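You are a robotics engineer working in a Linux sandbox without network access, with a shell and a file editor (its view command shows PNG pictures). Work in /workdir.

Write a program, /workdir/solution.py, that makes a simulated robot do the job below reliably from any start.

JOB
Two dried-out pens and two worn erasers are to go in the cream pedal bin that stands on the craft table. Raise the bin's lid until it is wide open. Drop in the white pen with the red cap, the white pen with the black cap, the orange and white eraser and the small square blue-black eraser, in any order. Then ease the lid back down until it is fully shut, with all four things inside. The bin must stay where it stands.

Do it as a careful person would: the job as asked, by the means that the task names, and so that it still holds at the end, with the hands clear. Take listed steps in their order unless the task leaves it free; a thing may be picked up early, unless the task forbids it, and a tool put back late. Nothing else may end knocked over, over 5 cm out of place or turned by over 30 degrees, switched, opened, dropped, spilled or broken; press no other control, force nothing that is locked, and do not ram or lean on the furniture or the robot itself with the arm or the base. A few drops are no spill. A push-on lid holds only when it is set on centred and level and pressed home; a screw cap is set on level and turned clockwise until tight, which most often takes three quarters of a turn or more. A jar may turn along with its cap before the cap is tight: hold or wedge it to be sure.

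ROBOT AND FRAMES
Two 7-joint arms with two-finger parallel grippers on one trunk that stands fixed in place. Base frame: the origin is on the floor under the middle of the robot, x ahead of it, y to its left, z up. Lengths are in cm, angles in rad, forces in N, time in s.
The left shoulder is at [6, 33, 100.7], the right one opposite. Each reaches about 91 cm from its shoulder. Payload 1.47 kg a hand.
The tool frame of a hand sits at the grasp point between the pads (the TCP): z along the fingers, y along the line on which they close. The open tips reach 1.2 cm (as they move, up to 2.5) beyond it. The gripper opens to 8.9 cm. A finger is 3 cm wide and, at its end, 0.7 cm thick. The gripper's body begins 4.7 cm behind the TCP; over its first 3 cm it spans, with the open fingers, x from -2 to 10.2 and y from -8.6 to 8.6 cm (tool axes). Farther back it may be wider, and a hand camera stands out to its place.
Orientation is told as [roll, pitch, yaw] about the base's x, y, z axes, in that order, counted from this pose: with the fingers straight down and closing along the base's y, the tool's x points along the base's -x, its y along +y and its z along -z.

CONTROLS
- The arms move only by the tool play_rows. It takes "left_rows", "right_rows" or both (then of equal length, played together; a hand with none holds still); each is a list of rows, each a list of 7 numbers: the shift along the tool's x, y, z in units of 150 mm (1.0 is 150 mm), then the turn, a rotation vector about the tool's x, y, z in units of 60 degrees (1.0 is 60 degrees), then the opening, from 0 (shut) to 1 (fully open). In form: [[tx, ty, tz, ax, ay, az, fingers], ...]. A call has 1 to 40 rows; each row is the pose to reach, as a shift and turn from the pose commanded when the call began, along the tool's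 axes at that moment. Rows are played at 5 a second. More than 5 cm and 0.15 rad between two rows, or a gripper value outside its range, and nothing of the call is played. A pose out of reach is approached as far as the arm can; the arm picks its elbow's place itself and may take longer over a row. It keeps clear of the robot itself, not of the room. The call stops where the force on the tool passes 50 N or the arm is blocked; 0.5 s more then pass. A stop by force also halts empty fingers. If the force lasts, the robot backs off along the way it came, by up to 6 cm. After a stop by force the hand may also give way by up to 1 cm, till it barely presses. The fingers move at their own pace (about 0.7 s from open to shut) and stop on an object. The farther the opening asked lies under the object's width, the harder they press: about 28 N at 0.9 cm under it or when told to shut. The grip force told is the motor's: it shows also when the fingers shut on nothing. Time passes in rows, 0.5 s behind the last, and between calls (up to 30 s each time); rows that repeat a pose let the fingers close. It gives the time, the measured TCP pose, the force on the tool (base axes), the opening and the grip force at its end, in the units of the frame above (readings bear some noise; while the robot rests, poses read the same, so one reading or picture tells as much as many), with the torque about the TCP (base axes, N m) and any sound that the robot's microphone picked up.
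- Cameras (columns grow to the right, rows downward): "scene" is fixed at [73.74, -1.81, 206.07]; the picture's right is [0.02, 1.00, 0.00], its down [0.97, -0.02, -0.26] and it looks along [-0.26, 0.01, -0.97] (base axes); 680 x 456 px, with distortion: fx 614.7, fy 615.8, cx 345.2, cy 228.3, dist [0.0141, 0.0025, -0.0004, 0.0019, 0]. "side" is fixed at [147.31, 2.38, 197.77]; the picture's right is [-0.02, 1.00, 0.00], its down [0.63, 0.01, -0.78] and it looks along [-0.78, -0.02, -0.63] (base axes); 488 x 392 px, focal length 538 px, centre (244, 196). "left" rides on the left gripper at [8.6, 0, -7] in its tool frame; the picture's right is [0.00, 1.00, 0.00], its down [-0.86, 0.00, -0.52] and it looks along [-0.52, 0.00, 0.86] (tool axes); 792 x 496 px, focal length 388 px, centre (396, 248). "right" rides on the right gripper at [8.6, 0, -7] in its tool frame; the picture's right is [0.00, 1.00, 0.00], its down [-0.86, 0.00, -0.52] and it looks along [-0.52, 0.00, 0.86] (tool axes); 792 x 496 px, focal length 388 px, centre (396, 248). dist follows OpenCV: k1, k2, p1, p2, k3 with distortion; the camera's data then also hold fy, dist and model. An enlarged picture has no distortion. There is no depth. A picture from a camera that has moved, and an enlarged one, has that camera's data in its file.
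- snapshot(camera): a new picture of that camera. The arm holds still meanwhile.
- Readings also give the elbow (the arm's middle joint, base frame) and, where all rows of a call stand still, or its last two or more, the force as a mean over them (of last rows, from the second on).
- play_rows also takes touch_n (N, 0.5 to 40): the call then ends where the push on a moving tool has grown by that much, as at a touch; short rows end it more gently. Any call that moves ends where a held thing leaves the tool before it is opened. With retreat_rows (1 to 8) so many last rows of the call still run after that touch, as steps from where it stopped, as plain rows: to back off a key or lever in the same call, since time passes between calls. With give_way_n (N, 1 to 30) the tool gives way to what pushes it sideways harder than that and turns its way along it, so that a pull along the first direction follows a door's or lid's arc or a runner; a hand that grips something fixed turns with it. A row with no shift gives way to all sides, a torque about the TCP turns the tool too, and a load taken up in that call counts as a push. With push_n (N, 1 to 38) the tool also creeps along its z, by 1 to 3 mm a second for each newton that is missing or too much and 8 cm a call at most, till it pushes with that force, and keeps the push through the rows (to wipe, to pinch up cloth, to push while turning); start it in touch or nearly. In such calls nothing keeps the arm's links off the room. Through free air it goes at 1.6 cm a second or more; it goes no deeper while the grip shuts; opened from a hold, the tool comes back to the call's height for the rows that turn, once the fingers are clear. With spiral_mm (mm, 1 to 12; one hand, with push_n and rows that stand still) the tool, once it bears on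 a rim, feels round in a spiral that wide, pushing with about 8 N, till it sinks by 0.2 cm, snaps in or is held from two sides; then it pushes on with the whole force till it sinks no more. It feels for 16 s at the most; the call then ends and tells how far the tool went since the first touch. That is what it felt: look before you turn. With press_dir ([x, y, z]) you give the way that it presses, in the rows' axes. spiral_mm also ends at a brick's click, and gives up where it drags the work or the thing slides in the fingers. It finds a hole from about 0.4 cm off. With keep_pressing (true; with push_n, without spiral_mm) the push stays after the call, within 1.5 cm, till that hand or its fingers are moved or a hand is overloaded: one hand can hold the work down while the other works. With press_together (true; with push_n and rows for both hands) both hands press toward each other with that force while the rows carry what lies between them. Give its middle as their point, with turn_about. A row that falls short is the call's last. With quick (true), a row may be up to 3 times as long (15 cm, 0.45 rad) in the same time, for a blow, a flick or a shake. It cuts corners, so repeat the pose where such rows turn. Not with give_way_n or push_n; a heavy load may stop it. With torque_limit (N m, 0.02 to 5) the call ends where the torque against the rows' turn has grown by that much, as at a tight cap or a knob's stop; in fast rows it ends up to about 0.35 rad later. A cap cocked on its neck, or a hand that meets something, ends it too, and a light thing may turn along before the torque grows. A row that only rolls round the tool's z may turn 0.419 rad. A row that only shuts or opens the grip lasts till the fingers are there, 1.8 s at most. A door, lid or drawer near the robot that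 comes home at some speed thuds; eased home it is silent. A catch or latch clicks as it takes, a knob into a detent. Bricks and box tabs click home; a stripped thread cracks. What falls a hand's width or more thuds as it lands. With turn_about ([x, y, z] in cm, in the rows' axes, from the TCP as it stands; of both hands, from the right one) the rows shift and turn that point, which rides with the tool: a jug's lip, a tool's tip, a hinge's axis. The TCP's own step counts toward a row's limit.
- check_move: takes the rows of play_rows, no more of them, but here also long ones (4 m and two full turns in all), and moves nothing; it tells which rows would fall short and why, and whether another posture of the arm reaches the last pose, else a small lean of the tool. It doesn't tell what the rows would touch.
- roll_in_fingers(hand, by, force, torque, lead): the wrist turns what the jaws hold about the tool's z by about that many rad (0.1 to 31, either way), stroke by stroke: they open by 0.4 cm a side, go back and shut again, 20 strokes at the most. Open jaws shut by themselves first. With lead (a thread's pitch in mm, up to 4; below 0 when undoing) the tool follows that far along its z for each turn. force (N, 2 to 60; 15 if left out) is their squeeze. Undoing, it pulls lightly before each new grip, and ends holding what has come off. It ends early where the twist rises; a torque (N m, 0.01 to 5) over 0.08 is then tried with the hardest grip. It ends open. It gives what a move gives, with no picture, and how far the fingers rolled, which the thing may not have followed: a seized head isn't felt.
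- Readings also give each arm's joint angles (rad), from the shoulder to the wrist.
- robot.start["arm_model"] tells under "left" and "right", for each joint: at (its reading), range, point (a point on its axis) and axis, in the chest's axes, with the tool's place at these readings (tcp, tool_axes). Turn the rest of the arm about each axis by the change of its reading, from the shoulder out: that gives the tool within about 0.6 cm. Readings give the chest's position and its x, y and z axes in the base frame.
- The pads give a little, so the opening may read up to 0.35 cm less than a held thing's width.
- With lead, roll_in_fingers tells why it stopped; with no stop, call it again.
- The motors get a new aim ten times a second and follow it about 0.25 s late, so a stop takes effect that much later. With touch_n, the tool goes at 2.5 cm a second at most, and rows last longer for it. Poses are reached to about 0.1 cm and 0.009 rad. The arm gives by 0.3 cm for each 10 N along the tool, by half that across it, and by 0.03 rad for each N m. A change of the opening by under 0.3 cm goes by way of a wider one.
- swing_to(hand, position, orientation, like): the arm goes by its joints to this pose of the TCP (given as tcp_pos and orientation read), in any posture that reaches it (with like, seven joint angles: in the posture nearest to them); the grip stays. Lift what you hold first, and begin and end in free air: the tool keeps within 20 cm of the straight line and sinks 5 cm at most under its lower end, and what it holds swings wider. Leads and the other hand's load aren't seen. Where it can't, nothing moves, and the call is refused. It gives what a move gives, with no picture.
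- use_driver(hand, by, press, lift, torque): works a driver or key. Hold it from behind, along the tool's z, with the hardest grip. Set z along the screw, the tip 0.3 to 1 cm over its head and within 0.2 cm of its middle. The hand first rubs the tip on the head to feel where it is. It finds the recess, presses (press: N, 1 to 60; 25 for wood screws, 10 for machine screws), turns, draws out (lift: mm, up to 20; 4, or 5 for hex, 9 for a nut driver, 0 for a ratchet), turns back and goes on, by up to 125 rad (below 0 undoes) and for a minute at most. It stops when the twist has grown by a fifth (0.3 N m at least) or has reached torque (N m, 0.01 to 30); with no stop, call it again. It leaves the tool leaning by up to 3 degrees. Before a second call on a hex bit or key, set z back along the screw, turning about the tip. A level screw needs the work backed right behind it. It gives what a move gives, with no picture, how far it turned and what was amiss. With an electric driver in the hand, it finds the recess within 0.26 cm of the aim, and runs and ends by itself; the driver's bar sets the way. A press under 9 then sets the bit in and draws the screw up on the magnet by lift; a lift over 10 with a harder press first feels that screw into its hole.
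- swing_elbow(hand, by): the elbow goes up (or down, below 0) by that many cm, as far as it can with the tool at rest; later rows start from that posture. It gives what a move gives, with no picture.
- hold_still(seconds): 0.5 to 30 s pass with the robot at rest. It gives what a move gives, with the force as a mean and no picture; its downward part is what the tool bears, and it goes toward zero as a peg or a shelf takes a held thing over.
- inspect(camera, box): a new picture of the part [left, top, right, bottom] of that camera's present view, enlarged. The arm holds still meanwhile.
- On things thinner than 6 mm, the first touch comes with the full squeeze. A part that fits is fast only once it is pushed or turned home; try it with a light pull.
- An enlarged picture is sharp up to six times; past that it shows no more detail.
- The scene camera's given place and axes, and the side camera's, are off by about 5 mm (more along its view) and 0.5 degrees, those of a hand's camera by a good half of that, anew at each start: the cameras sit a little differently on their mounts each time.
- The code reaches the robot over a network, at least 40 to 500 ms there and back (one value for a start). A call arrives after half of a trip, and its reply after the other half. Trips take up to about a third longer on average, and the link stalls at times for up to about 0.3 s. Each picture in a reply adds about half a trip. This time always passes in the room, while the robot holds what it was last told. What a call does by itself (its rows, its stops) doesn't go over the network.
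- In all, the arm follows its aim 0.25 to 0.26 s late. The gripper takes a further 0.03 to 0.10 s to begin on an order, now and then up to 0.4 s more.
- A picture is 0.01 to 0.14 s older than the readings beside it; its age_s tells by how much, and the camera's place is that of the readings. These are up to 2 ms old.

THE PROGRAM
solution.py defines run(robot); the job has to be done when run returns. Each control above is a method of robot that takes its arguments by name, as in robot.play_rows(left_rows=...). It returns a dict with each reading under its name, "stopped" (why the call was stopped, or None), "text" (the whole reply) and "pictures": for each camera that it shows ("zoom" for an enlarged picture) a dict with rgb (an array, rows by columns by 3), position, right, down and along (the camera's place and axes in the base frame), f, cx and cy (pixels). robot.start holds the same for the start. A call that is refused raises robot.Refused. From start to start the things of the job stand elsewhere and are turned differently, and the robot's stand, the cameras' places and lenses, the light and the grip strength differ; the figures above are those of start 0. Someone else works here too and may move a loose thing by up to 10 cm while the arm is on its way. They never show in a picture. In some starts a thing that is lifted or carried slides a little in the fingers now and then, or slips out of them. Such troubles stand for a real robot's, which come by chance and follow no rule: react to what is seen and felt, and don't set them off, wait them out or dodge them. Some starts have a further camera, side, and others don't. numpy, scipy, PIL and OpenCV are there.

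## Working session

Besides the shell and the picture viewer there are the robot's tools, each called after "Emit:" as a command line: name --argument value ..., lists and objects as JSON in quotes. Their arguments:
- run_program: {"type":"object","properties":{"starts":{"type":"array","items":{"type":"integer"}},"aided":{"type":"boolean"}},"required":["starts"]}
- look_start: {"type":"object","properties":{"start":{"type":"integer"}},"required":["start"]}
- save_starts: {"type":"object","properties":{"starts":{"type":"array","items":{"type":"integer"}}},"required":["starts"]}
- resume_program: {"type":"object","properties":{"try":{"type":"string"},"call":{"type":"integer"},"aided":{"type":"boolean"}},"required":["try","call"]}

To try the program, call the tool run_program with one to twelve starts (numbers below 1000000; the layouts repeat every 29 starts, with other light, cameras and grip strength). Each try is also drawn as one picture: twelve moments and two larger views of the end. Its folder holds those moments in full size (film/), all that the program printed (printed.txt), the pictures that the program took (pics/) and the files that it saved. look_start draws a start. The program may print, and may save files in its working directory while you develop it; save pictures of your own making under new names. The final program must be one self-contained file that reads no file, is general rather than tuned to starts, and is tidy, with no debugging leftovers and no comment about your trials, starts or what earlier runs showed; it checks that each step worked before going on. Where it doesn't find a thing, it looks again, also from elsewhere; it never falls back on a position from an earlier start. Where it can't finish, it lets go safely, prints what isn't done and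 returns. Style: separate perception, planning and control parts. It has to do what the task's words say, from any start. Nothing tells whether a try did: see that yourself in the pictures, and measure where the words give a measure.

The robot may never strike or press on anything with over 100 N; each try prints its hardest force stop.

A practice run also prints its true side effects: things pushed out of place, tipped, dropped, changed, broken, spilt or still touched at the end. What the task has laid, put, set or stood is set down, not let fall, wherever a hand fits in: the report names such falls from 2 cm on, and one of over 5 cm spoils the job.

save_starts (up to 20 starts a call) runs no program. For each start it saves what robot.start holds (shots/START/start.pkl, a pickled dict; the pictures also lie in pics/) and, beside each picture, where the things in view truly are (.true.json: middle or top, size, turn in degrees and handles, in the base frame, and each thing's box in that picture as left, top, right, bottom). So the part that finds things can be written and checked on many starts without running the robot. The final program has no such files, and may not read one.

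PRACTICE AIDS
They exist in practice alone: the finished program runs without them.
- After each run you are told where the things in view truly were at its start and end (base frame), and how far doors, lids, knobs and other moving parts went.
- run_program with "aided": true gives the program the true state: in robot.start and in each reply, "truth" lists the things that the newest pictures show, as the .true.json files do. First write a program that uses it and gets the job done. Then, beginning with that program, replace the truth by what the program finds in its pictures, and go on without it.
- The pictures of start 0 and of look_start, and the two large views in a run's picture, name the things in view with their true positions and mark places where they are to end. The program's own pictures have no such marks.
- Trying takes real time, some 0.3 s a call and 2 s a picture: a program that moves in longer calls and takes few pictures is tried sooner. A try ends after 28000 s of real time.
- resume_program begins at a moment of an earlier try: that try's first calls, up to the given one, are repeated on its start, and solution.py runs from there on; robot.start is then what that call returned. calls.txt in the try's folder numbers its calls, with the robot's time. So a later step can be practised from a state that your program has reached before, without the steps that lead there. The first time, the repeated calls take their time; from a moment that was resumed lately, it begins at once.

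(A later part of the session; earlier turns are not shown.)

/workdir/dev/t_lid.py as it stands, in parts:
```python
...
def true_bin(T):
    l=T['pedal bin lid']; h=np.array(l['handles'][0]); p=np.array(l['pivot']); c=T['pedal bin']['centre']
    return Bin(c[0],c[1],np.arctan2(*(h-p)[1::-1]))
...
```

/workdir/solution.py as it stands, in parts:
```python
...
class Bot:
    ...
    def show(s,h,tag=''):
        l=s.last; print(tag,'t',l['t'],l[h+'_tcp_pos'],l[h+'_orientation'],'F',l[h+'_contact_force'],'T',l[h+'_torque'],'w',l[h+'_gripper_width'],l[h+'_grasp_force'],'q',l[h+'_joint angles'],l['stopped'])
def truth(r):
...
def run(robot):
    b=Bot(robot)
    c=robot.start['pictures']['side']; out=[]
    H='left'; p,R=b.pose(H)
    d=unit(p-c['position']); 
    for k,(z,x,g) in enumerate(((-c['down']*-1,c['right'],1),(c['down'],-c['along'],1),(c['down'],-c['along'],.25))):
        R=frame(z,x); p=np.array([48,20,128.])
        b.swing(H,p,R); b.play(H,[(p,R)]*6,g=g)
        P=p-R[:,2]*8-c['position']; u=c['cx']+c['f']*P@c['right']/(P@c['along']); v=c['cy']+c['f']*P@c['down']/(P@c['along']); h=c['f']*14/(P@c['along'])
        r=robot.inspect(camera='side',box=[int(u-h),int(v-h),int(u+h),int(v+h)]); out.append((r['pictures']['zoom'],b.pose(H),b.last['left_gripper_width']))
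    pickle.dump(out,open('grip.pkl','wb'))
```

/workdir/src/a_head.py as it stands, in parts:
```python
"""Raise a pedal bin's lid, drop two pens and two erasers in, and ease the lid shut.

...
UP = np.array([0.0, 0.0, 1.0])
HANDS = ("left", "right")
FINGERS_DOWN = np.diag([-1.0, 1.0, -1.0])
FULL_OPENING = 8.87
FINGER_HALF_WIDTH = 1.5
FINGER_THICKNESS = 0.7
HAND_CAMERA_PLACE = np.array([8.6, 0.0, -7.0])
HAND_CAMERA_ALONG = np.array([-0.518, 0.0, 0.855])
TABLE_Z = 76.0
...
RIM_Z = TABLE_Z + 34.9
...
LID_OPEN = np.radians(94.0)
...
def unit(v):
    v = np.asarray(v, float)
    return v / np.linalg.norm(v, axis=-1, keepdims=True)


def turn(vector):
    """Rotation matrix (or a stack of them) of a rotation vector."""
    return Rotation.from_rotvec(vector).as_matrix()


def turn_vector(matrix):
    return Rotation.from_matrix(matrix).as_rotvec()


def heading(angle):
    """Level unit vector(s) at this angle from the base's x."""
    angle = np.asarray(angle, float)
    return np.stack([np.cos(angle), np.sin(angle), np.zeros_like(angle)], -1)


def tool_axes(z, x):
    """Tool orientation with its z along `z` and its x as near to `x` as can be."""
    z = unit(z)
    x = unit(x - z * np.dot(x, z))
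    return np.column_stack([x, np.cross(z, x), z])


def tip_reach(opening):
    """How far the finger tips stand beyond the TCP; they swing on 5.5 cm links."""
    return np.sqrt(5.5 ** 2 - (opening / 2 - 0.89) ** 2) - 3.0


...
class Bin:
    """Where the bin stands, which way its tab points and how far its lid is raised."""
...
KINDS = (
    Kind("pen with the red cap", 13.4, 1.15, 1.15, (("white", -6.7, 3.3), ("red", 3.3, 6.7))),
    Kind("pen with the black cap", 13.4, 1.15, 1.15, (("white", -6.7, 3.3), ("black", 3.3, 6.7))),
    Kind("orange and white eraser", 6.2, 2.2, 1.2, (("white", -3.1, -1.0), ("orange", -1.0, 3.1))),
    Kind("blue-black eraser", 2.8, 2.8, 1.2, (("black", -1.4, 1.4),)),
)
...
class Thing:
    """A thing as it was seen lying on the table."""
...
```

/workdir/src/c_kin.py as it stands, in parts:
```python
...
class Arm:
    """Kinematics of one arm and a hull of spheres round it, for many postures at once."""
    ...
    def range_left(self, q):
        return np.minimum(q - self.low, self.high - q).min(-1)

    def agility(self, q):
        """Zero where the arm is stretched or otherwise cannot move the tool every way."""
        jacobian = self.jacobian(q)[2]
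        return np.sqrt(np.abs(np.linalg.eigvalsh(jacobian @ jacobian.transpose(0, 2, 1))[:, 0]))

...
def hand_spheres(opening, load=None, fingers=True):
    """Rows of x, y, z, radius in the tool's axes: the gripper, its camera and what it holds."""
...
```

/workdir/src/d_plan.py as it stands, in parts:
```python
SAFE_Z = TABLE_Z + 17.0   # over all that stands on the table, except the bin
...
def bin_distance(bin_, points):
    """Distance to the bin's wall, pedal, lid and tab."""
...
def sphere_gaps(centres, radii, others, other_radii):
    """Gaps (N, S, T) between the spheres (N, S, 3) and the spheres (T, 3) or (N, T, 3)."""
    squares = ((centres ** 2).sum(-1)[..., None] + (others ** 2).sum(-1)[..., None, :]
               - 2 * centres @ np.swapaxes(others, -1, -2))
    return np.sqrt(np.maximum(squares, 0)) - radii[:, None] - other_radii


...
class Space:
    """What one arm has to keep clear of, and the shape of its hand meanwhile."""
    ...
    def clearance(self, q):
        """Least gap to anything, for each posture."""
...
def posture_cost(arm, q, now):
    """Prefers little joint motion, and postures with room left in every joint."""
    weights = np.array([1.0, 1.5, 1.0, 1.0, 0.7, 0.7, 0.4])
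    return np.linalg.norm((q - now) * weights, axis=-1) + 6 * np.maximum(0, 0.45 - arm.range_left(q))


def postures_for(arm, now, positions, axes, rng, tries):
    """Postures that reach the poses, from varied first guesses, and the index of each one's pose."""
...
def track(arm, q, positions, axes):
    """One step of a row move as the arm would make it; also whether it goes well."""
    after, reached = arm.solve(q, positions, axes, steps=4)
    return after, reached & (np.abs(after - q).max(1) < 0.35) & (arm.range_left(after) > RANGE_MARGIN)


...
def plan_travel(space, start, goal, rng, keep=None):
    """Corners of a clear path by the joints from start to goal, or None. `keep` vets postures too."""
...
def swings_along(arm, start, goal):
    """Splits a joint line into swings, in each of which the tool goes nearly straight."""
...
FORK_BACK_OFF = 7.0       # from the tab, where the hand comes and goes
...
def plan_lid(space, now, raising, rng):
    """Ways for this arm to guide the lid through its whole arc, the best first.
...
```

```bash
cd /workdir; cat > src/e_plan2.py <<'E'


# ---- Picking and dropping --------------------------------------------------------------

GRASP_SPARE = 2.4         # the fingers come down this much wider than the thing
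TIP_HEIGHT = 0.15         # of the lowest finger corner over the table
LOOK_BACK = 9.0           # from the grasp, where the hand takes its last look
DROP_BACK = 9.0           # from the drop, where the hand comes and goes


@dataclass(frozen=True)
class Grasp:
    """A way to take a thing, told relative to the thing so that it can follow a new sighting."""
    width: float
    shift: np.ndarray     # of the TCP from the thing's middle, in the thing's axes
    axes: np.ndarray      # of the tool, in the thing's axes
    cost: float

    @property
    def opening(self):
        return min(FULL_OPENING, self.width + GRASP_SPARE)

    @property
    def entry_back(self):
        """How far back along the fingers the hand is over everything on the table."""
        return (SAFE_Z - TABLE_Z + 1.0) / -self.axes[2, 2]

    def pose(self, thing, back=0.0):
        spin = turn(UP * thing.yaw)
        return thing.middle + spin @ (self.shift - back * self.axes[:, 2]), spin @ self.axes

    def load(self, thing):
        """The thing's spheres in the tool's axes."""
        position, axes = self.pose(thing)
        spheres = thing.spheres()
        return np.column_stack([(spheres[:, :3] - position) @ axes, spheres[:, 3]])


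def grasps_of(kind):
    """Upright and leaning grasps across the thing, or along it where the fingers open that far."""
    sides = [(0.0, kind.width, 0.0)]
    if not kind.is_pen:
        sides.append((np.pi / 2, kind.length, 0.3 * (kind.length - kind.width)))
    shifts = (0.0, -2.5, 2.5) if kind.is_pen else (0.0,)
    rolls = (0.0, -0.18, 0.18) if kind.is_pen else (0.0, -0.1, 0.1)
    grasps = []
    for (spin, width, extra), flip, pitch, roll, along in product(
            sides, (0.0, np.pi), np.radians([0, -12, 12, -25, 25, -38, 38]), rolls, shifts):
        if roll and width > 3.0:
            continue
        axes = turn(UP * (spin + flip)) @ FINGERS_DOWN @ turn([0, pitch, 0]) @ turn([roll, 0, 0])
        reach = tip_reach(max(width - 0.3, 1.8))
        corners = np.array(list(product((-FINGER_HALF_WIDTH, FINGER_HALF_WIDTH),
                                        (-width / 2 - FINGER_THICKNESS, width / 2 + FINGER_THICKNESS), (reach,))))
        height = TIP_HEIGHT - (corners @ axes[2]).min()
        pad = np.array(list(product(np.linspace(-1.4, 1.4, 15), (0.0,), reach - np.linspace(0, 2, 11)))) @ axes.T
        touch = pad[pad[:, 2] + height < kind.height * 0.8].mean(0)
        shift = np.array([along - touch[0], -touch[1], height - kind.height / 2])
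        grasps.append(Grasp(width, shift, axes, extra + 6 * pitch ** 2 + 25 * abs(roll) + 0.5 * abs(along)))
    return grasps


def clutter_cost(grasp, thing, clutter):
    """How much the low parts of the hand would stand over other things, given as points on the table."""
    if not len(clutter):
        return 0.0
    position, axes = grasp.pose(thing)
    hand = hand_spheres(grasp.opening)
    centres = position + hand[:, :3] @ axes.T
    beside = np.linalg.norm(centres[:, None, :2] - clutter, axis=-1).min(1) - hand[:, 3]
    weight = np.interp(centres[:, 2] - hand[:, 3] - TABLE_Z, [1.5, 3.0, 6.0, 10.0], [12.0, 5.0, 2.0, 0.0])
    return float((weight * np.clip(1.0 - beside, 0, 1.5)).max())


@dataclass(frozen=True)
class PickPlan:
    cost: float
    hand: str
    grasp: Grasp
    posture: np.ndarray   # at the entry, over the thing


def rate_approach(space, q, grasps, thing, backs):
    """Follows the grasps through these distances (steps, N) from the thing; inf where that fails."""
    arm = space.arm
    positions, axes = (np.array(part) for part in zip(*(grasp.pose(thing) for grasp in grasps)))
    openings = np.array([grasp.opening for grasp in grasps])
    worst, sound = np.full((len(q), 3), np.inf), np.ones(len(q), bool)
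    for back in backs:
        q, good = track(arm, q, positions - np.reshape(back, (-1, 1)) * axes[:, :, 2], axes)
        gap = np.empty(len(q))
        for opening in set(openings):
            low = replace(space, hand=hand_spheres(opening), hand_floor=TABLE_Z - 1.0)
            gap[openings == opening] = low.clearance(q[openings == opening])
        worst = np.minimum(worst, np.column_stack([gap, arm.range_left(q), arm.agility(q)]))
        sound &= good
    cost = np.maximum(0, [2.0, 0.35, 0.06] - worst) @ [4, 10, 60]
    return np.where(sound & (worst[:, 0] > 0.5) & (worst[:, 2] > 0.025), cost, np.inf)


def plan_pick(space, now, thing, clutter, rng):
    """Ways for this arm to take the thing, the best first."""
    arm, grasps = space.arm, grasps_of(thing.kind)
    entries = (np.array(part) for part in zip(*(grasp.pose(thing, grasp.entry_back) for grasp in grasps)))
    q, index = postures_for(arm, now, *entries, rng, tries=max(8, 900 // len(grasps)))
    if not len(q):
        return []
    own = np.array([grasp.cost + clutter_cost(grasp, thing, clutter) for grasp in grasps])
    chosen = [grasps[i] for i in index]
    backs = np.linspace(1, 0, 7)[:, None] * [grasp.entry_back for grasp in chosen]
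    cost = rate_approach(space, q, chosen, thing, backs) + own[index] + 0.5 * posture_cost(arm, q, now)
    return [PickPlan(cost[i], arm.hand, chosen[i], q[i]) for i in np.argsort(cost)[:40] if np.isfinite(cost[i])]


@dataclass(frozen=True)
class DropPlan:
    cost: float
    entry: np.ndarray     # TCP over the bin
    position: np.ndarray  # TCP in the bin's mouth
    axes: np.ndarray
    posture: np.ndarray   # at the entry


def plan_drop(space, now, load, rng, count=500):
    """Ways for this arm to hold its load well inside the bin's mouth, the best first."""
    arm, bin_ = space.arm, space.bin
    toward = np.arctan2(*(bin_.foot - arm.points[0])[1::-1]) + rng.normal(0, 0.7, count)
    lean = rng.uniform(0, 1.25, count)
    axes = (turn(heading(toward - np.pi / 2) * lean[:, None]) @ FINGERS_DOWN
            @ turn(UP * rng.uniform(-np.pi, np.pi, (count, 1))))
    height = rng.uniform(-7, 0, count) + 6 * np.maximum(0, lean - 0.6)
    middles = bin_.foot + UP * (RIM_Z - TABLE_Z + height[:, None]) + heading(bin_.yaw) * rng.uniform(0, 2.5, (count, 1))
    positions = middles - axes @ load[:, :3].mean(0)
    entries = positions + DROP_BACK * unit(UP - axes[:, :, 2])
    q, index = postures_for(arm, now, entries, axes, rng, tries=3)
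    if not len(q):
        return []
    at_entry, worst, sound = q, np.full((len(q), 3), np.inf), np.ones(len(q), bool)
    for share in np.linspace(0, 1, 4):
        q, good = track(arm, q, entries[index] + share * (positions - entries)[index], axes[index])
        worst = np.minimum(worst, np.column_stack([space.clearance(q), arm.range_left(q), arm.agility(q)]))
        sound &= good
    cost = (0.6 * posture_cost(arm, at_entry, now) + 0.15 * (height[index] + 7) + lean[index] ** 2
            + np.maximum(0, [3.0, 0.3, 0.05] - worst) @ [1.5, 10, 60])
    cost[~sound | (worst[:, 0] < 1.2) | (worst[:, 2] < 0.025)] = np.inf
    return [DropPlan(cost[i], entries[index[i]], positions[index[i]], axes[index[i]], at_entry[i])
            for i in np.argsort(cost)[:40] if np.isfinite(cost[i])]


# ---- Looking and parking ---------------------------------------------------------------

def plan_look(space, now, target, distances, rng, around=None, steepness=(0.6, 1.45)):
    """Postures, the best first, in which the hand's camera faces the target past its fingers.

    `around` is the direction from the target in which the camera should stand."""
    count, arm = 300, space.arm
    if around is None:
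        around = np.arctan2(*(arm.points[0] - target)[1::-1])
    off = rng.normal(0, 0.8, count)
    steep = rng.uniform(*steepness, count)[:, None]
    sights = -heading(around + off) * np.cos(steep) - UP * np.sin(steep)
    places = target - sights * rng.uniform(*distances, (count, 1))
    sight_in_tool = turn([0, 0.12, 0]) @ HAND_CAMERA_ALONG
    in_tool = tool_axes(sight_in_tool, np.array([1.0, 0, 0]))
    axes = np.array([tool_axes(sight, rng.normal(size=3)) @ in_tool.T for sight in sights])
    q, index = postures_for(arm, now, places - axes @ HAND_CAMERA_PLACE, axes, rng, tries=2)
    if not len(q):
        return []
    centres, radii = arm.spheres(q, space.hand)
    on_line = places[index, None] + np.linspace(0.15, 0.9, 6)[:, None] * (target - places[index])[:, None]
    links = len(arm.link)
    unseen = sphere_gaps(on_line, np.full(6, 3.0), centres[:, :links], radii[:links]).min((1, 2)) < 0
    unseen |= bin_distance(space.bin, on_line).min(1) < 0.3
    cost = 0.5 * posture_cost(arm, q, now) + 2 * off[index] ** 2
    cost[unseen | (space.clearance(q) < 4.0)] = np.inf
    return [q[i] for i in np.argsort(cost)[:20] if np.isfinite(cost[i])]


def parking_posture(space):
    """The rest posture, turned outward at the shoulder till it is well clear of the open lid."""
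    arm = space.arm
    outward = np.sign(arm.axes[0, 2] * arm.points[0, 1]) * np.eye(7)[0]
    postures = arm.rest + np.outer([0.35, 0.6, 0.85], outward)
    gaps = replace(space, bin=replace(space.bin, lid=LID_OPEN)).clearance(postures)
    return postures[int(np.minimum(gaps, 5.0).argmax())]
E
cat > src/f_ctl.py <<'E'


# ======================================================================================
# Control: moving the arms, and the steps of the job
# ======================================================================================

ROW_SHIFT, ROW_TURN = 15.0, np.radians(60.0)
MOST_ROWS = 40


class Driver:
    """Moves the arms to poses in the base frame and keeps the latest readings."""

    def __init__(self, robot):
        self.robot = robot
        self.readings = dict(robot.start)
        self.arms = {hand: Arm(robot.start, hand) for hand in HANDS}
        self.aim = {hand: self.pose(hand) for hand in HANDS}
        self.asked_opening = dict.fromkeys(HANDS, FULL_OPENING)

    def pose(self, hand):
        axes = Rotation.from_euler("xyz", self.readings[hand + "_orientation"]).as_matrix() @ FINGERS_DOWN
        return np.array(self.readings[hand + "_tcp_pos"]), axes

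    def joints(self, hand):
        return np.array(self.readings[hand + "_joint angles"])

    def opening(self, hand):
        return self.readings[hand + "_gripper_width"]

    def look(self, camera):
        return View(camera, self.robot.snapshot(camera=camera)["pictures"][camera])

    def _arrived(self, hand, reply, position, axes):
        """Takes in a move's reply, and tells whether the tool is where it was sent."""
        self.readings.update(reply)
        now = self.pose(hand)
        arrived = (not reply["stopped"] and np.linalg.norm(now[0] - position) < 0.5
                   and np.linalg.norm(turn_vector(now[1].T @ axes)) < 0.035)
        self.aim[hand] = (position, axes) if arrived else now
        return arrived

    def play(self, hand, poses, openings=None, touch=None):
        """Plays one row for each pose. False where the move was stopped or fell short."""
        openings = np.broadcast_to(self.asked_opening[hand] if openings is None else openings, len(poses))
        options = {} if touch is None else {"touch_n": touch}
        for first in range(0, len(poses), MOST_ROWS):
            part = list(zip(poses, openings))[first:first + MOST_ROWS]
            origin, frame = self.aim[hand]
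            rows = [[*((position - origin) @ frame / ROW_SHIFT), *(turn_vector(frame.T @ axes) / ROW_TURN),
                     np.clip(opening / FULL_OPENING, 0, 1)] for (position, axes), opening in part]
            reply = self.robot.play_rows(**{hand + "_rows": np.array(rows).tolist()}, **options)
            self.asked_opening[hand] = part[-1][1]
            if not self._arrived(hand, reply, *part[-1][0]):
                return False
        return True

    def line(self, hand, position, axes, step=2.5, touch=None):
        """A straight move that starts and ends gently."""
        origin, frame = self.aim[hand]
        spin = turn_vector(frame.T @ axes)
        count = int(1.6 * max(np.linalg.norm(position - origin) / step, np.linalg.norm(spin) / 0.12)) + 1
        shares = (1 - np.cos(np.linspace(0, np.pi, count + 1)[1:])) / 2
        return self.play(hand, [(origin + s * (position - origin), frame @ turn(s * spin)) for s in shares], touch=touch)

    def grip(self, hand, opening, rows=3):
        return self.play(hand, [self.aim[hand]] * rows, opening)

    def swing(self, hand, posture):
        """Goes by the joints to this posture. False where that was refused or stopped."""
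        (position,), (axes,) = self.arms[hand].pose(posture)
        orientation = Rotation.from_matrix(axes @ FINGERS_DOWN).as_euler("xyz")
        try:
            reply = self.robot.swing_to(hand=hand, position=position.tolist(),
                                        orientation=orientation.tolist(), like=posture.tolist())
        except self.robot.Refused:
            return False
        return self._arrived(hand, reply, position, axes) and np.abs(self.joints(hand) - posture).max() < 0.3
E
cat > dev/job_aided.py <<'E'


import pickle, time
class View:
    def __init__(s,name,p): s.name=name; s.p=p
NAMES={'pen with the red cap':'red fine liner','pen with the black cap':'black fine liner','orange and white eraser':'eraser','blue-black eraser':'navy eraser block'}
class Job:
    def __init__(self, robot):
        self.robot=robot; self.driver=Driver(robot); self.rng=np.random.default_rng(0); self.T={}; self.load=dict.fromkeys(HANDS); self.data=[]
        self.note(robot.start)
        for c,p in robot.start['pictures'].items(): self.data.append(('start',c,p,dict(self.T)))
        l=self.T['pedal bin lid']; h=np.array(l['handles'][0]); p=np.array(l['pivot']); c=self.T['pedal bin']['centre']
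        self.bin=Bin(c[0],c[1],np.arctan2(*(h-p)[1::-1]))
    def note(self,r): self.T.update({t['name']:t for t in r['truth']})
    def snap(self,c,tag):
        r=self.robot.snapshot(camera=c); self.note(r); self.data.append((tag,c,r['pictures'][c],dict(self.T),{k:v for k,v in self.driver.readings.items() if k.startswith(HANDS)}))
    def space(self,hand,opening=None):
        d=self.driver; o=HANDS[hand=='left']
        C,r=d.arms[o].spheres(d.joints(o),hand_spheres(d.opening(o)))
        return Space(d.arms[hand],self.bin,(C[0],r),hand_spheres(opening or d.opening(hand),self.load[hand]))
    def travel(self,hand,goal,keep=None):
        d=self.driver
        for _ in range(3):
            path=plan_travel(self.space(hand),d.joints(hand),goal,self.rng,keep)
            if path is None: print('no path'); return False
            sw=[q for a,b in zip(path,path[1:]) for q in swings_along(d.arms[hand],a,b)]
            for q in sw:
                if not d.swing(hand,q): print('swing failed',hand,q.round(2),d.joints(hand),d.readings['stopped']); break
            else: return True
        return False
    def park(self,hand):
        q=parking_posture(self.space(hand))
        if np.abs(q-self.driver.joints(hand)).max()>.1: assert self.travel(hand,q)
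    def lid(self,raising):
        d=self.driver
        plans=sorted((p for h in HANDS for p in plan_lid(self.space(h),d.joints(h),raising,self.rng)),key=lambda p:p.cost)
        p=plans[0]; h=p.hand; print('lid',h,'%.1f'%p.cost,np.degrees(p.shut_shape).round(),np.degrees(p.open_shape).round())
        if raising:
            tab=self.bin.hinge+26*heading(self.bin.yaw)
            for k in range(2):
                for q in plan_look(self.space(h),d.joints(h),tab-heading(self.bin.yaw)*4+UP*4,(26,36),self.rng,around=self.bin.yaw+(-.6,.6)[k])[:3]:
                    if self.travel(h,q): self.snap(h,'tab'); break
        a0,a1=(0,LID_OPEN) if raising else (LID_OPEN,0)
        d.grip(h,p.opening(a0)+1.5)
        assert self.travel(h,p.posture)
        print('pre',d.line(h,*p.pose(self.bin,a0,FORK_BACK_OFF))); self.snap(h,'fork')
        print('in',d.line(h,*p.pose(self.bin,a0),touch=4),d.readings['stopped']); d.grip(h,p.opening(a0)); self.snap(h,'forkin')
        A=a0+(a1-a0)*(1-np.cos(np.linspace(0,np.pi,41)[1:]))/2
        for part in np.array_split(A,8):
            ok=d.play(h,[p.pose(self.bin,a) for a in part],[p.opening(a) for a in part],touch=12)
            if not ok: print(d.readings['text'][-500:])
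            print(ok,'%.1f'%np.degrees(part[-1]),[t['now'] for t in d.readings['truth'] if t['name']=='pedal bin lid'],d.readings[h+'_contact_force'],'%.2f %.2f'%(d.opening(h),p.opening(part[-1])),'%.2f'%np.linalg.norm(d.pose(h)[0]-p.pose(self.bin,part[-1])[0]),d.joints(h).round(1))
        d.grip(h,p.opening(a1)+1.5)
        print('out',d.line(h,*p.pose(self.bin,a1,FORK_BACK_OFF),touch=4)); self.snap(h,'forkout')
        self.bin=replace(self.bin,lid=a1); self.park(h); self.snap('scene','after'); 
        if 'side' in self.robot.start['pictures']: self.snap('side','after')
        print('lid',self.T['pedal bin lid']['now'],self.T['pedal bin']['centre'],self.T['pedal bin']['yaw'])
    def thing(self,k):
        t=self.T[NAMES[k.name]]
        if k.is_pen:
            cap=self.T.get(NAMES[k.name]+' cap'); c=np.array(t['centre'])
            yaw=np.pi/2 if cap is None else np.arctan2(*(np.array(cap['centre'])-c)[1::-1])
            return Thing(k,*(c+.35*heading(yaw))[:2],yaw)
        return Thing(k,*t['centre'][:2],np.radians(t['yaw']))
    def put(self,k):
        d=self.driver; t=self.thing(k); ways=[]
        for h in HANDS:
            P=plan_pick(self.space(h),d.joints(h),t,[],self.rng)
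            if P:
                D=plan_drop(replace(self.space(h),hand=hand_spheres(P[0].grasp.opening,P[0].grasp.load(t))),P[0].posture,P[0].grasp.load(t),self.rng)
                if D: ways.append((P[0].cost+D[0].cost,P[0],D[0].cost))
        _,p,dc=min(ways,key=lambda w:w[0]); h=p.hand; g=p.grasp
        print(k.name,h,'%.1f %.1f %.1f'%(p.cost,g.cost,dc),'w',g.width,g.axes[:,2].round(2),t.middle)
        self.park(HANDS[h=='left']); d.grip(h,g.opening); assert self.travel(h,p.posture)
        self.snap(h,'entry'); d.line(h,*g.pose(t,LOOK_BACK)); self.snap(h,'look'); t2=self.thing(k)
        if np.linalg.norm(t2.middle-t.middle)>1.2:
            print('MOVED',t.middle,t2.middle); d.line(h,*g.pose(t,g.entry_back)); return False
        t=t2; d.line(h,*g.pose(t,2)); ok=d.line(h,*g.pose(t),touch=6); d.grip(h,max(0,g.width-1.1),4)
        print(' grip',ok,d.opening(h),d.readings[h+'_grasp_force'],d.readings[h+'_contact_force'],d.pose(h)[0]-g.pose(t)[0])
        self.load[h]=g.load(t)
        ok=d.line(h,*g.pose(t,g.entry_back)); print(' lift',ok,d.opening(h),d.readings['stopped']); self.snap(h,'held')
        held=lambda: d.opening(h)>max(0,g.width-1.1)+.4
        if not held(): self.load[h]=None; print('LOST',d.readings['text'][-300:]); d.grip(h,g.opening); d.line(h,*g.pose(t,g.entry_back)); self.snap(h,'lost'); self.snap('scene','lost'); return False
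        D=plan_drop(replace(self.space(h,g.opening)),d.joints(h),self.load[h],self.rng)[0]
        print(' drop %.1f'%D.cost,D.position.round(1),D.axes[:,2].round(2))
        ok=self.travel(h,D.posture) and d.line(h,D.position,D.axes); print(' at',ok,d.opening(h),d.readings['stopped'])
        if not held(): self.load[h]=None; print('LOST',d.readings['text'][-300:]); self.snap('scene','lost'); self.park(h); self.snap('scene','lost'); return False
        d.grip(h,g.opening,5); self.load[h]=None; print(' ',[l for l in d.readings['text'].split('\n') if 'sound' in l or 'heard' in l]); self.snap(h,'dropped'); d.line(h,D.entry,D.axes); self.last=h
        return True
def run(robot):
    j=Job(robot)
    try:
        for h in HANDS: j.park(h)
        j.lid(True)
        for k in KINDS:
            for _ in range(4):
                if j.put(k): break
        for h in HANDS: j.park(h)
        j.snap('scene','full')
        j.lid(False)
    finally:
        for e in j.data:
            e[2]['rgb']=cv2.imencode('.png',e[2]['rgb'])[1]
        pickle.dump(j.data,open('data.pkl','wb')); print('cpu',time.process_time())
E
cat src/a_head.py src/c_kin.py src/d_plan.py src/e_plan2.py src/f_ctl.py dev/job_aided.py > solution.py; python3 -c "import solution"
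```

```text
(no output)
```

Emit:
run_program --starts '[27]' --aided true

```text
start 27: the program ran to its end; ended at 235 s after 129 calls; force stops 0; side effects: none; picture: runs/008_start27/film.png
truly, at the start (base frame, cm): pedal bin lid middle [58.9, 2.7, 112.3], turned to -0.0 degrees (shut 0.0, open 94.0); eraser middle [50.6, 28.5, 76.6], turned -15.0 degrees; pedal bin middle [58.9, 2.8, 93.2], turned -3.0 degrees; navy eraser block middle [36.6, -7.1, 76.6], turned -4.0 degrees; black fine liner middle [42.1, -19.7, 76.6], turned 0.0 degrees; red fine liner middle [41.0, 31.4, 76.6], turned 0.0 degrees
truly, at the end (base frame, cm): pedal bin lid middle [58.9, 2.7, 112.3], turned to -0.0 degrees (shut 0.0, open 94.0); pedal bin middle [58.9, 2.8, 93.2], turned -4.0 degrees
truly, parts that move: pedal bin lid turns from 0 (shut) to 94 (open) degrees: -0 at the start, -0 to 94 on the way, -0 at the end; pedal turns from 0 (shut) to 6 (open) degrees: -0 at the start, -0 to -0 on the way, -0 at the end; stamping platform lid turns from 0 (shut) to 115 (open) degrees: -0.2 at the start, -0.2 to -0.2 on the way, -0.2 at the end; heat tool switch slides from 0 (shut) to 8 (open) mm: 0 at the start, 0 to 0 on the way, 0 at the end; stamp cleaner pump slides from 0 (shut) to 6 (open) mm: -0 at the start, -0 to -0 on the way, -0 at the end
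] 1.48 1.54 0.09 [ 1.2  0.4 -0.2  1.6 -1.5  1.4  0.6]
True 29.0 [27.5] [0.0, -2.1, -0.1] 1.48 1.55 0.05 [ 1.2  0.2 -0.1  1.5 -1.4  1.3  0.6]
True 47.0 [45.5] [-0.4, -0.7, -0.3] 1.64 1.57 0.14 [ 1.1  0.1 -0.2  1.5 -1.3  1.2  0.7]
True 65.0 [63.3] [0.3, -0.7, -0.2] 1.64 1.58 0.05 [ 1.  -0.1 -0.2  1.6 -1.1  1.1  0.8]
True 80.2 [78.7] [-1.2, -0.7, 0.6] 1.62 1.60 0.11 [ 1.1 -0.3 -0.3  1.6 -1.   1.   0.8]
True 90.4 [88.7] [0.4, 0.0, 0.5] 1.62 1.61 0.10 [ 1.  -0.4 -0.4  1.7 -0.9  0.8  0.8]
True 94.0 [93.3] [0.3, 0.1, -0.5] 1.62 1.61 0.14 [ 1.  -0.4 -0.4  1.8 -0.9  0.8  0.8]
out True
lid 94.0 [58.9, 2.8, 93.2] -4.0
pen with the red cap right 1.5 0.3 0.8 w 1.15 [ 0.21 -0.   -0.98] [41.    31.75  76.575]
 grip True 1.13 21.8 [0.0, 0.0, 0.6] [-0.07       -0.01462447  0.01277235]
 lift True 1.13 None
 drop 1.0 [ 58.6   1.5 109.6] [ 0.16  0.18 -0.97]
 at True 1.13 None
  ['heard: thud']
pen with the black cap right 1.0 0.0 1.2 w 1.15 [ 0.  0. -1.] [ 42.10648037 -19.35006     76.575     ]
 grip True 1.1 22.3 [0.0, 0.3, 0.3] [-0.00648037  0.02006     0.03000909]
 lift True 1.1 None
 drop 1.3 [ 58.4   1.3 106.3] [ 0.2   0.02 -0.98]
 at True 1.07 None
  ['heard: thud']
orange and white eraser right 4.1 3.6 1.3 w 2.2 [ 0.42  0.1  -0.9 ] [50.6 28.5 76.6]
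 grip True 2.24 21.2 [0.6, 0.2, -1.0] [-0.06025757  0.02956891 -0.04094596]
 lift True 2.24 None
 drop 1.3 [ 57.7   1.6 109.7] [ 0.28  0.   -0.96]
 at True 2.2 None
  ['heard: thud']
blue-black eraser right 0.9 0.0 1.2 w 2.8 [ 0.  0. -1.] [36.6 -7.1 76.6]
 grip True 2.8 22.0 [-0.3, -0.1, 0.2] [-0.1         0.          0.03179446]
 lift True 2.8 None
 drop 1.5 [ 58.    1.3 109.9] [ 0.4   0.21 -0.89]
 at True 2.8 None
  ['heard: thud']
lid left 0.6 [-52.   2.] [-53.  -2.]
pre True
in True None
True 90.4 [90.7] [0.2, 0.0, 0.1] 1.61 1.59 0.12 [ 1.2 -0.3 -0.6  1.5 -0.6  1.1  0.6]
True 80.2 [80.8] [0.4, 0.2, 0.3] 1.61 1.57 0.10 [ 1.2 -0.1 -0.6  1.4 -0.7  1.2  0.5]
True 65.0 [63.2] [0.2, 0.2, -0.4] 1.61 1.54 0.11 [ 1.3  0.1 -0.5  1.2 -0.8  1.3  0.5]
True 47.0 [45.0] [-0.3, -1.3, -0.4] 1.61 1.51 0.11 [ 1.4  0.3 -0.6  1.1 -0.9  1.4  0.4]
True 29.0 [27.3] [-0.7, -0.9, -0.5] 1.56 1.52 0.06 [ 1.4  0.6 -0.6  1.  -1.   1.5  0.4]
True 13.8 [12.1] [-0.1, 0.1, -1.2] 1.56 1.54 0.07 [ 1.4  0.7 -0.6  1.1 -1.1  1.5  0.3]
True 3.6 [2.1] [-1.0, 1.1, -0.4] 1.56 1.56 0.09 [ 1.5  0.8 -0.6  1.2 -1.2  1.5  0.3]
True 0.0 [-0.0] [0.6, -1.4, 1.0] 1.52 1.57 0.06 [ 1.5  0.8 -0.6  1.2 -1.2  1.5  0.3]
out True
lid -0.0 [58.9, 2.8, 93.2] -4.0
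cpu 14.020351465
```

```bash
cd /workdir && ls . src dev runs && wc -l src/* dev/* && cat src/a_head.py src/c_kin.py
```

```text
.:
dev
mont.py
pics
runs
shots
solution.py
src
start0
tab.py
view

dev:
cam.py
ik1.py
job_aided.py
k1.py
kin0.py
l0.py
lib0.py
m1.py
m2.py
ov.py
ov2.py
t_lid.py

runs:
003_start4
004_start26
005_start4
006_start27
007_start26
008_start27

src:
a_head.py
c_kin.py
d_plan.py
e_plan2.py
f_ctl.py
  145 src/a_head.py
  125 src/c_kin.py
  288 src/d_plan.py
  185 src/e_plan2.py
   78 src/f_ctl.py
   15 dev/cam.py
   11 dev/ik1.py
  104 dev/job_aided.py
  558 dev/k1.py
   25 dev/kin0.py
   69 dev/l0.py
   44 dev/lib0.py
   17 dev/m1.py
   13 dev/m2.py
   14 dev/ov.py
   14 dev/ov2.py
   24 dev/t_lid.py
 1729 total
"""Raise a pedal bin's lid, drop two pens and two erasers in, and ease the lid shut.

The file has four parts: what is known of the scene, perception, planning and control.
Lengths are in cm and angles in rad, in the robot's base frame unless said otherwise.
"""
from dataclasses import dataclass, replace
from itertools import product

import cv2
import numpy as np
from scipy.optimize import least_squares
from scipy.spatial.transform import Rotation

# ======================================================================================
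# The scene: geometry helpers, the hands, the bin and the things that go into it
# ======================================================================================

UP = np.array([0.0, 0.0, 1.0])
HANDS = ("left", "right")
FINGERS_DOWN = np.diag([-1.0, 1.0, -1.0])
FULL_OPENING = 8.87
FINGER_HALF_WIDTH = 1.5
FINGER_THICKNESS = 0.7
HAND_CAMERA_PLACE = np.array([8.6, 0.0, -7.0])
HAND_CAMERA_ALONG = np.array([-0.518, 0.0, 0.855])

TABLE_Z = 76.0
BIN_RADIUS = 12.5
RIM_Z = TABLE_Z + 34.9
LID_HEIGHT = 4.6
LID_OPEN = np.radians(94.0)
TAB_END = 14.7            # from the bin's axis
TAB_HALF_WIDTH = 4.0
TAB_THICKNESS = 0.6
TAB_RISE = 0.2            # of the tab's middle over the hinge
PEDAL_END = 17.5
PEDAL_HALF_WIDTH = 5.0
PEDAL_Z = TABLE_Z + 4.4


class Trouble(Exception):
    """A step could not be done."""


def unit(v):
    v = np.asarray(v, float)
    return v / np.linalg.norm(v, axis=-1, keepdims=True)


def turn(vector):
    """Rotation matrix (or a stack of them) of a rotation vector."""
    return Rotation.from_rotvec(vector).as_matrix()


def turn_vector(matrix):
    return Rotation.from_matrix(matrix).as_rotvec()


def heading(angle):
    """Level unit vector(s) at this angle from the base's x."""
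    angle = np.asarray(angle, float)
    return np.stack([np.cos(angle), np.sin(angle), np.zeros_like(angle)], -1)


def tool_axes(z, x):
    """Tool orientation with its z along `z` and its x as near to `x` as can be."""
    z = unit(z)
    x = unit(x - z * np.dot(x, z))
    return np.column_stack([x, np.cross(z, x), z])


def tip_reach(opening):
    """How far the finger tips stand beyond the TCP; they swing on 5.5 cm links."""
    return np.sqrt(5.5 ** 2 - (opening / 2 - 0.89) ** 2) - 3.0


@dataclass(frozen=True)
class Bin:
    """Where the bin stands, which way its tab points and how far its lid is raised."""
    x: float
    y: float
    yaw: float
    lid: float = 0.0

    @property
    def foot(self):
        return np.array([self.x, self.y, TABLE_Z])

    @property
    def axes(self):
        """Columns: toward the tab, along the hinge, up."""
        return turn(UP * self.yaw)

    @property
    def hinge(self):
        return np.array([self.x, self.y, RIM_Z]) - BIN_RADIUS * heading(self.yaw)

    def lid_axes(self, angle=None):
        """Columns: from the hinge to the tab, along the hinge, out of the lid's top."""
        angle = self.lid if angle is None else angle
        return self.axes @ turn([0.0, -angle, 0.0])


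@dataclass(frozen=True)
class Kind:
    """A thing of the job: its size, and its coloured stretches along its length."""
    name: str
    length: float
    width: float
    height: float
    parts: tuple          # (colour, from, to), measured from the middle

    @property
    def is_pen(self):
        return self.length > FULL_OPENING


KINDS = (
    Kind("pen with the red cap", 13.4, 1.15, 1.15, (("white", -6.7, 3.3), ("red", 3.3, 6.7))),
    Kind("pen with the black cap", 13.4, 1.15, 1.15, (("white", -6.7, 3.3), ("black", 3.3, 6.7))),
    Kind("orange and white eraser", 6.2, 2.2, 1.2, (("white", -3.1, -1.0), ("orange", -1.0, 3.1))),
    Kind("blue-black eraser", 2.8, 2.8, 1.2, (("black", -1.4, 1.4),)),
)


@dataclass(frozen=True)
class Thing:
    """A thing as it was seen lying on the table."""
    kind: Kind
    x: float
    y: float
    yaw: float
    score: float = 1.0

    @property
    def middle(self):
        return np.array([self.x, self.y, TABLE_Z + self.kind.height / 2])

    def spheres(self):
        """Rows of x, y, z, radius that enclose it."""
        kind = self.kind
        count = int(np.ceil(kind.length / 2.3))
        along = (np.arange(count) + 0.5) / count * kind.length - kind.length / 2
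        centres = self.middle + along[:, None] * heading(self.yaw)
        return np.column_stack([centres, np.full(count, np.hypot(kind.width, kind.length / count) / 2)])


# ======================================================================================
# Planning: arm kinematics, clearances, free paths, and plans for the lid and the things
# ======================================================================================

class Arm:
    """Kinematics of one arm and a hull of spheres round it, for many postures at once."""

    def __init__(self, start, hand):
        model = start["arm_model"][hand]
        chest, chest_axes = np.array(start["chest position"]), np.array(start["chest axes"]).T
        self.hand = hand
        self.rest = np.array(model["at"])
        self.low, self.high = np.array(model["range"]).T
        self.points = np.array(model["point"]) @ chest_axes.T + chest
        self.axes = unit(model["axis"]) @ chest_axes.T
        self.tcp = chest_axes @ np.array(model["tcp"]) + chest
        self.tool = Rotation.from_matrix(chest_axes @ np.array(model["tool_axes"]).T).as_matrix()
        self.cross = np.array([np.cross(np.eye(3), axis) for axis in self.axes])
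        self.link, self.centres, self.radii = self._link_spheres()

    def _link_spheres(self):
        """For each sphere: the joint that carries it, its centre at rest and its radius."""
        shoulder, _, upper, elbow, wrist, _, flange = self.points
        mirror = 1 if self.hand == "right" else -1
        shoulder_side, elbow_side, wrist_side = mirror * self.axes[1], -mirror * self.axes[3], mirror * self.axes[5]
        fore = self.axes[4] * np.sign(self.axes[4] @ (wrist - elbow))
        along, z = unit(upper - shoulder), self.tool[:, 2]
        spheres = [(0, shoulder - h * UP, 6.6) for h in (7, 14, 21)]
        spheres += [(0, shoulder, 7.0),
                    (1, shoulder + 7 * shoulder_side, 6.2),
                    (1, shoulder + 7 * shoulder_side + 7 * along, 6.2),
                    (1, shoulder + 5 * shoulder_side + 13 * along, 6.2),
                    (1, shoulder + 15 * along, 5.8),
                    (2, shoulder + 22 * along, 5.8),
                    (2, elbow, 6.3),
                    (3, elbow + 6.5 * elbow_side, 5.8),
                    (3, wrist - 29.5 * fore + 6.5 * elbow_side + (elbow - wrist + 34.25 * fore) / 2, 5.8),
                    (3, wrist - 25 * fore + 5 * elbow_side, 5.8),
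                    (3, wrist - 23 * fore, 5.2),
                    (3, wrist - 17 * fore, 5.0),
                    (4, wrist - 12 * fore - 1.5 * wrist_side, 5.4),
                    (4, wrist - 6 * fore - 5.5 * wrist_side, 5.0),
                    (4, wrist - 5.5 * wrist_side, 5.0),
                    (5, wrist, 5.4),
                    (5, flange - 11.5 * z, 5.0),
                    (5, flange - 7 * z, 4.7),
                    (5, flange - 3 * z, 4.6)]
        link, centres, radii = zip(*spheres)
        return np.array(link), np.array(centres), np.array(radii)

    def _chain(self, q):
        """Rotation and shift of every link from its place at rest: (7, N, 3, 3), (7, N, 3)."""
        change = np.atleast_2d(q) - self.rest
        rotation, shift = np.eye(3), np.zeros(3)
        rotations, shifts = [], []
        for point, cross, angle in zip(self.points, self.cross, change.T[:, :, None, None]):
            on_axis = rotation @ point + shift
            rotation = rotation @ (np.eye(3) + np.sin(angle) * cross + (1 - np.cos(angle)) * (cross @ cross))
            shift = on_axis - rotation @ point
            rotations.append(rotation)
            shifts.append(shift)
        return np.array(rotations), np.array(shifts)

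    def pose(self, q):
        """TCP positions (N, 3) and tool axes (N, 3, 3)."""
        rotations, shifts = self._chain(q)
        return rotations[6] @ self.tcp + shifts[6], rotations[6] @ self.tool

    def jacobian(self, q):
        """The pose, and its Jacobian (N, 6, 7) in m and rad."""
        rotations, shifts = self._chain(q)
        tcp = rotations[6] @ self.tcp + shifts[6]
        points = (rotations @ self.points[:, None, :, None])[..., 0] + shifts
        axes = (rotations @ self.axes[:, None, :, None])[..., 0]
        columns = np.concatenate([np.cross(axes, tcp - points) / 100, axes], -1)
        return tcp, rotations[6] @ self.tool, columns.transpose(1, 2, 0)

    def solve(self, q, position, axes, steps=40, margin=None):
        """Least joint motion from the postures q to the poses; with `margin`, within the ranges."""
        q = np.array(np.atleast_2d(q), float)
        for step in range(steps + 1):
            tcp, tool, jacobian = self.jacobian(q)
            error = np.hstack([(position - tcp) / 100, turn_vector(axes @ tool.transpose(0, 2, 1))])
            reached = np.abs(error).max(1) < 5e-4
            if step == steps or reached.all():
                return q, reached
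            across = jacobian.transpose(0, 2, 1)
            change = (across @ np.linalg.solve(jacobian @ across + 1e-4 * np.eye(6), error[..., None]))[..., 0]
            q += change / np.maximum(1, np.abs(change).max(1, keepdims=True) / 0.4)
            if margin is not None:
                q = np.clip(q, self.low + margin, self.high - margin)

    def range_left(self, q):
        return np.minimum(q - self.low, self.high - q).min(-1)

    def agility(self, q):
        """Zero where the arm is stretched or otherwise cannot move the tool every way."""
        jacobian = self.jacobian(q)[2]
        return np.sqrt(np.abs(np.linalg.eigvalsh(jacobian @ jacobian.transpose(0, 2, 1))[:, 0]))

    def spheres(self, q, hand):
        """Centres (N, S, 3) and radii (S) of the links' spheres, followed by those of `hand`."""
        rotations, shifts = self._chain(q)
        link = np.r_[self.link, np.full(len(hand), 6)]
        rest = np.vstack([self.centres, self.tcp + hand[:, :3] @ self.tool.T])
        centres = np.empty((rotations.shape[1], len(link), 3))
        for joint in range(7):
            on = link == joint
            centres[:, on] = rest[on] @ rotations[joint].transpose(0, 2, 1) + shifts[joint][:, None]
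        return centres, np.r_[self.radii, hand[:, 3]]


def hand_spheres(opening, load=None, fingers=True):
    """Rows of x, y, z, radius in the tool's axes: the gripper, its camera and what it holds."""
    half, tip = opening / 2, tip_reach(opening)
    rows = [(0, 0, -14.0, 4.2), (8.9, 0, -7.8, 2.4), (5.5, 0, -10.8, 1.7), (-4.2, 0, -9.2, 1.9), (-4.2, 0, -11.2, 1.9)]
    for side in (-1, 1):
        rows += [(0, side * 1.8, -10.5, 3.6), (0, side * 2.0, -7.0, 2.8), (0, side * 3.8, -17.0, 2.0),
                 (0, side * (half * 0.7 + 3.4), tip - 8.0, 2.3), (0, side * (half + 1.3), tip - 5.3, 1.8)]
    if fingers:
        for side, x, (back, radius) in product((-1, 1), (-1, 1), ((0.45, 0.55), (1.8, 0.8), (3.3, 1.0))):
            rows.append((x * (FINGER_HALF_WIDTH - 0.7 * radius), side * (half + 0.7 * radius), tip - back, radius))
    return np.array(rows, float) if load is None else np.vstack([rows, load])
```

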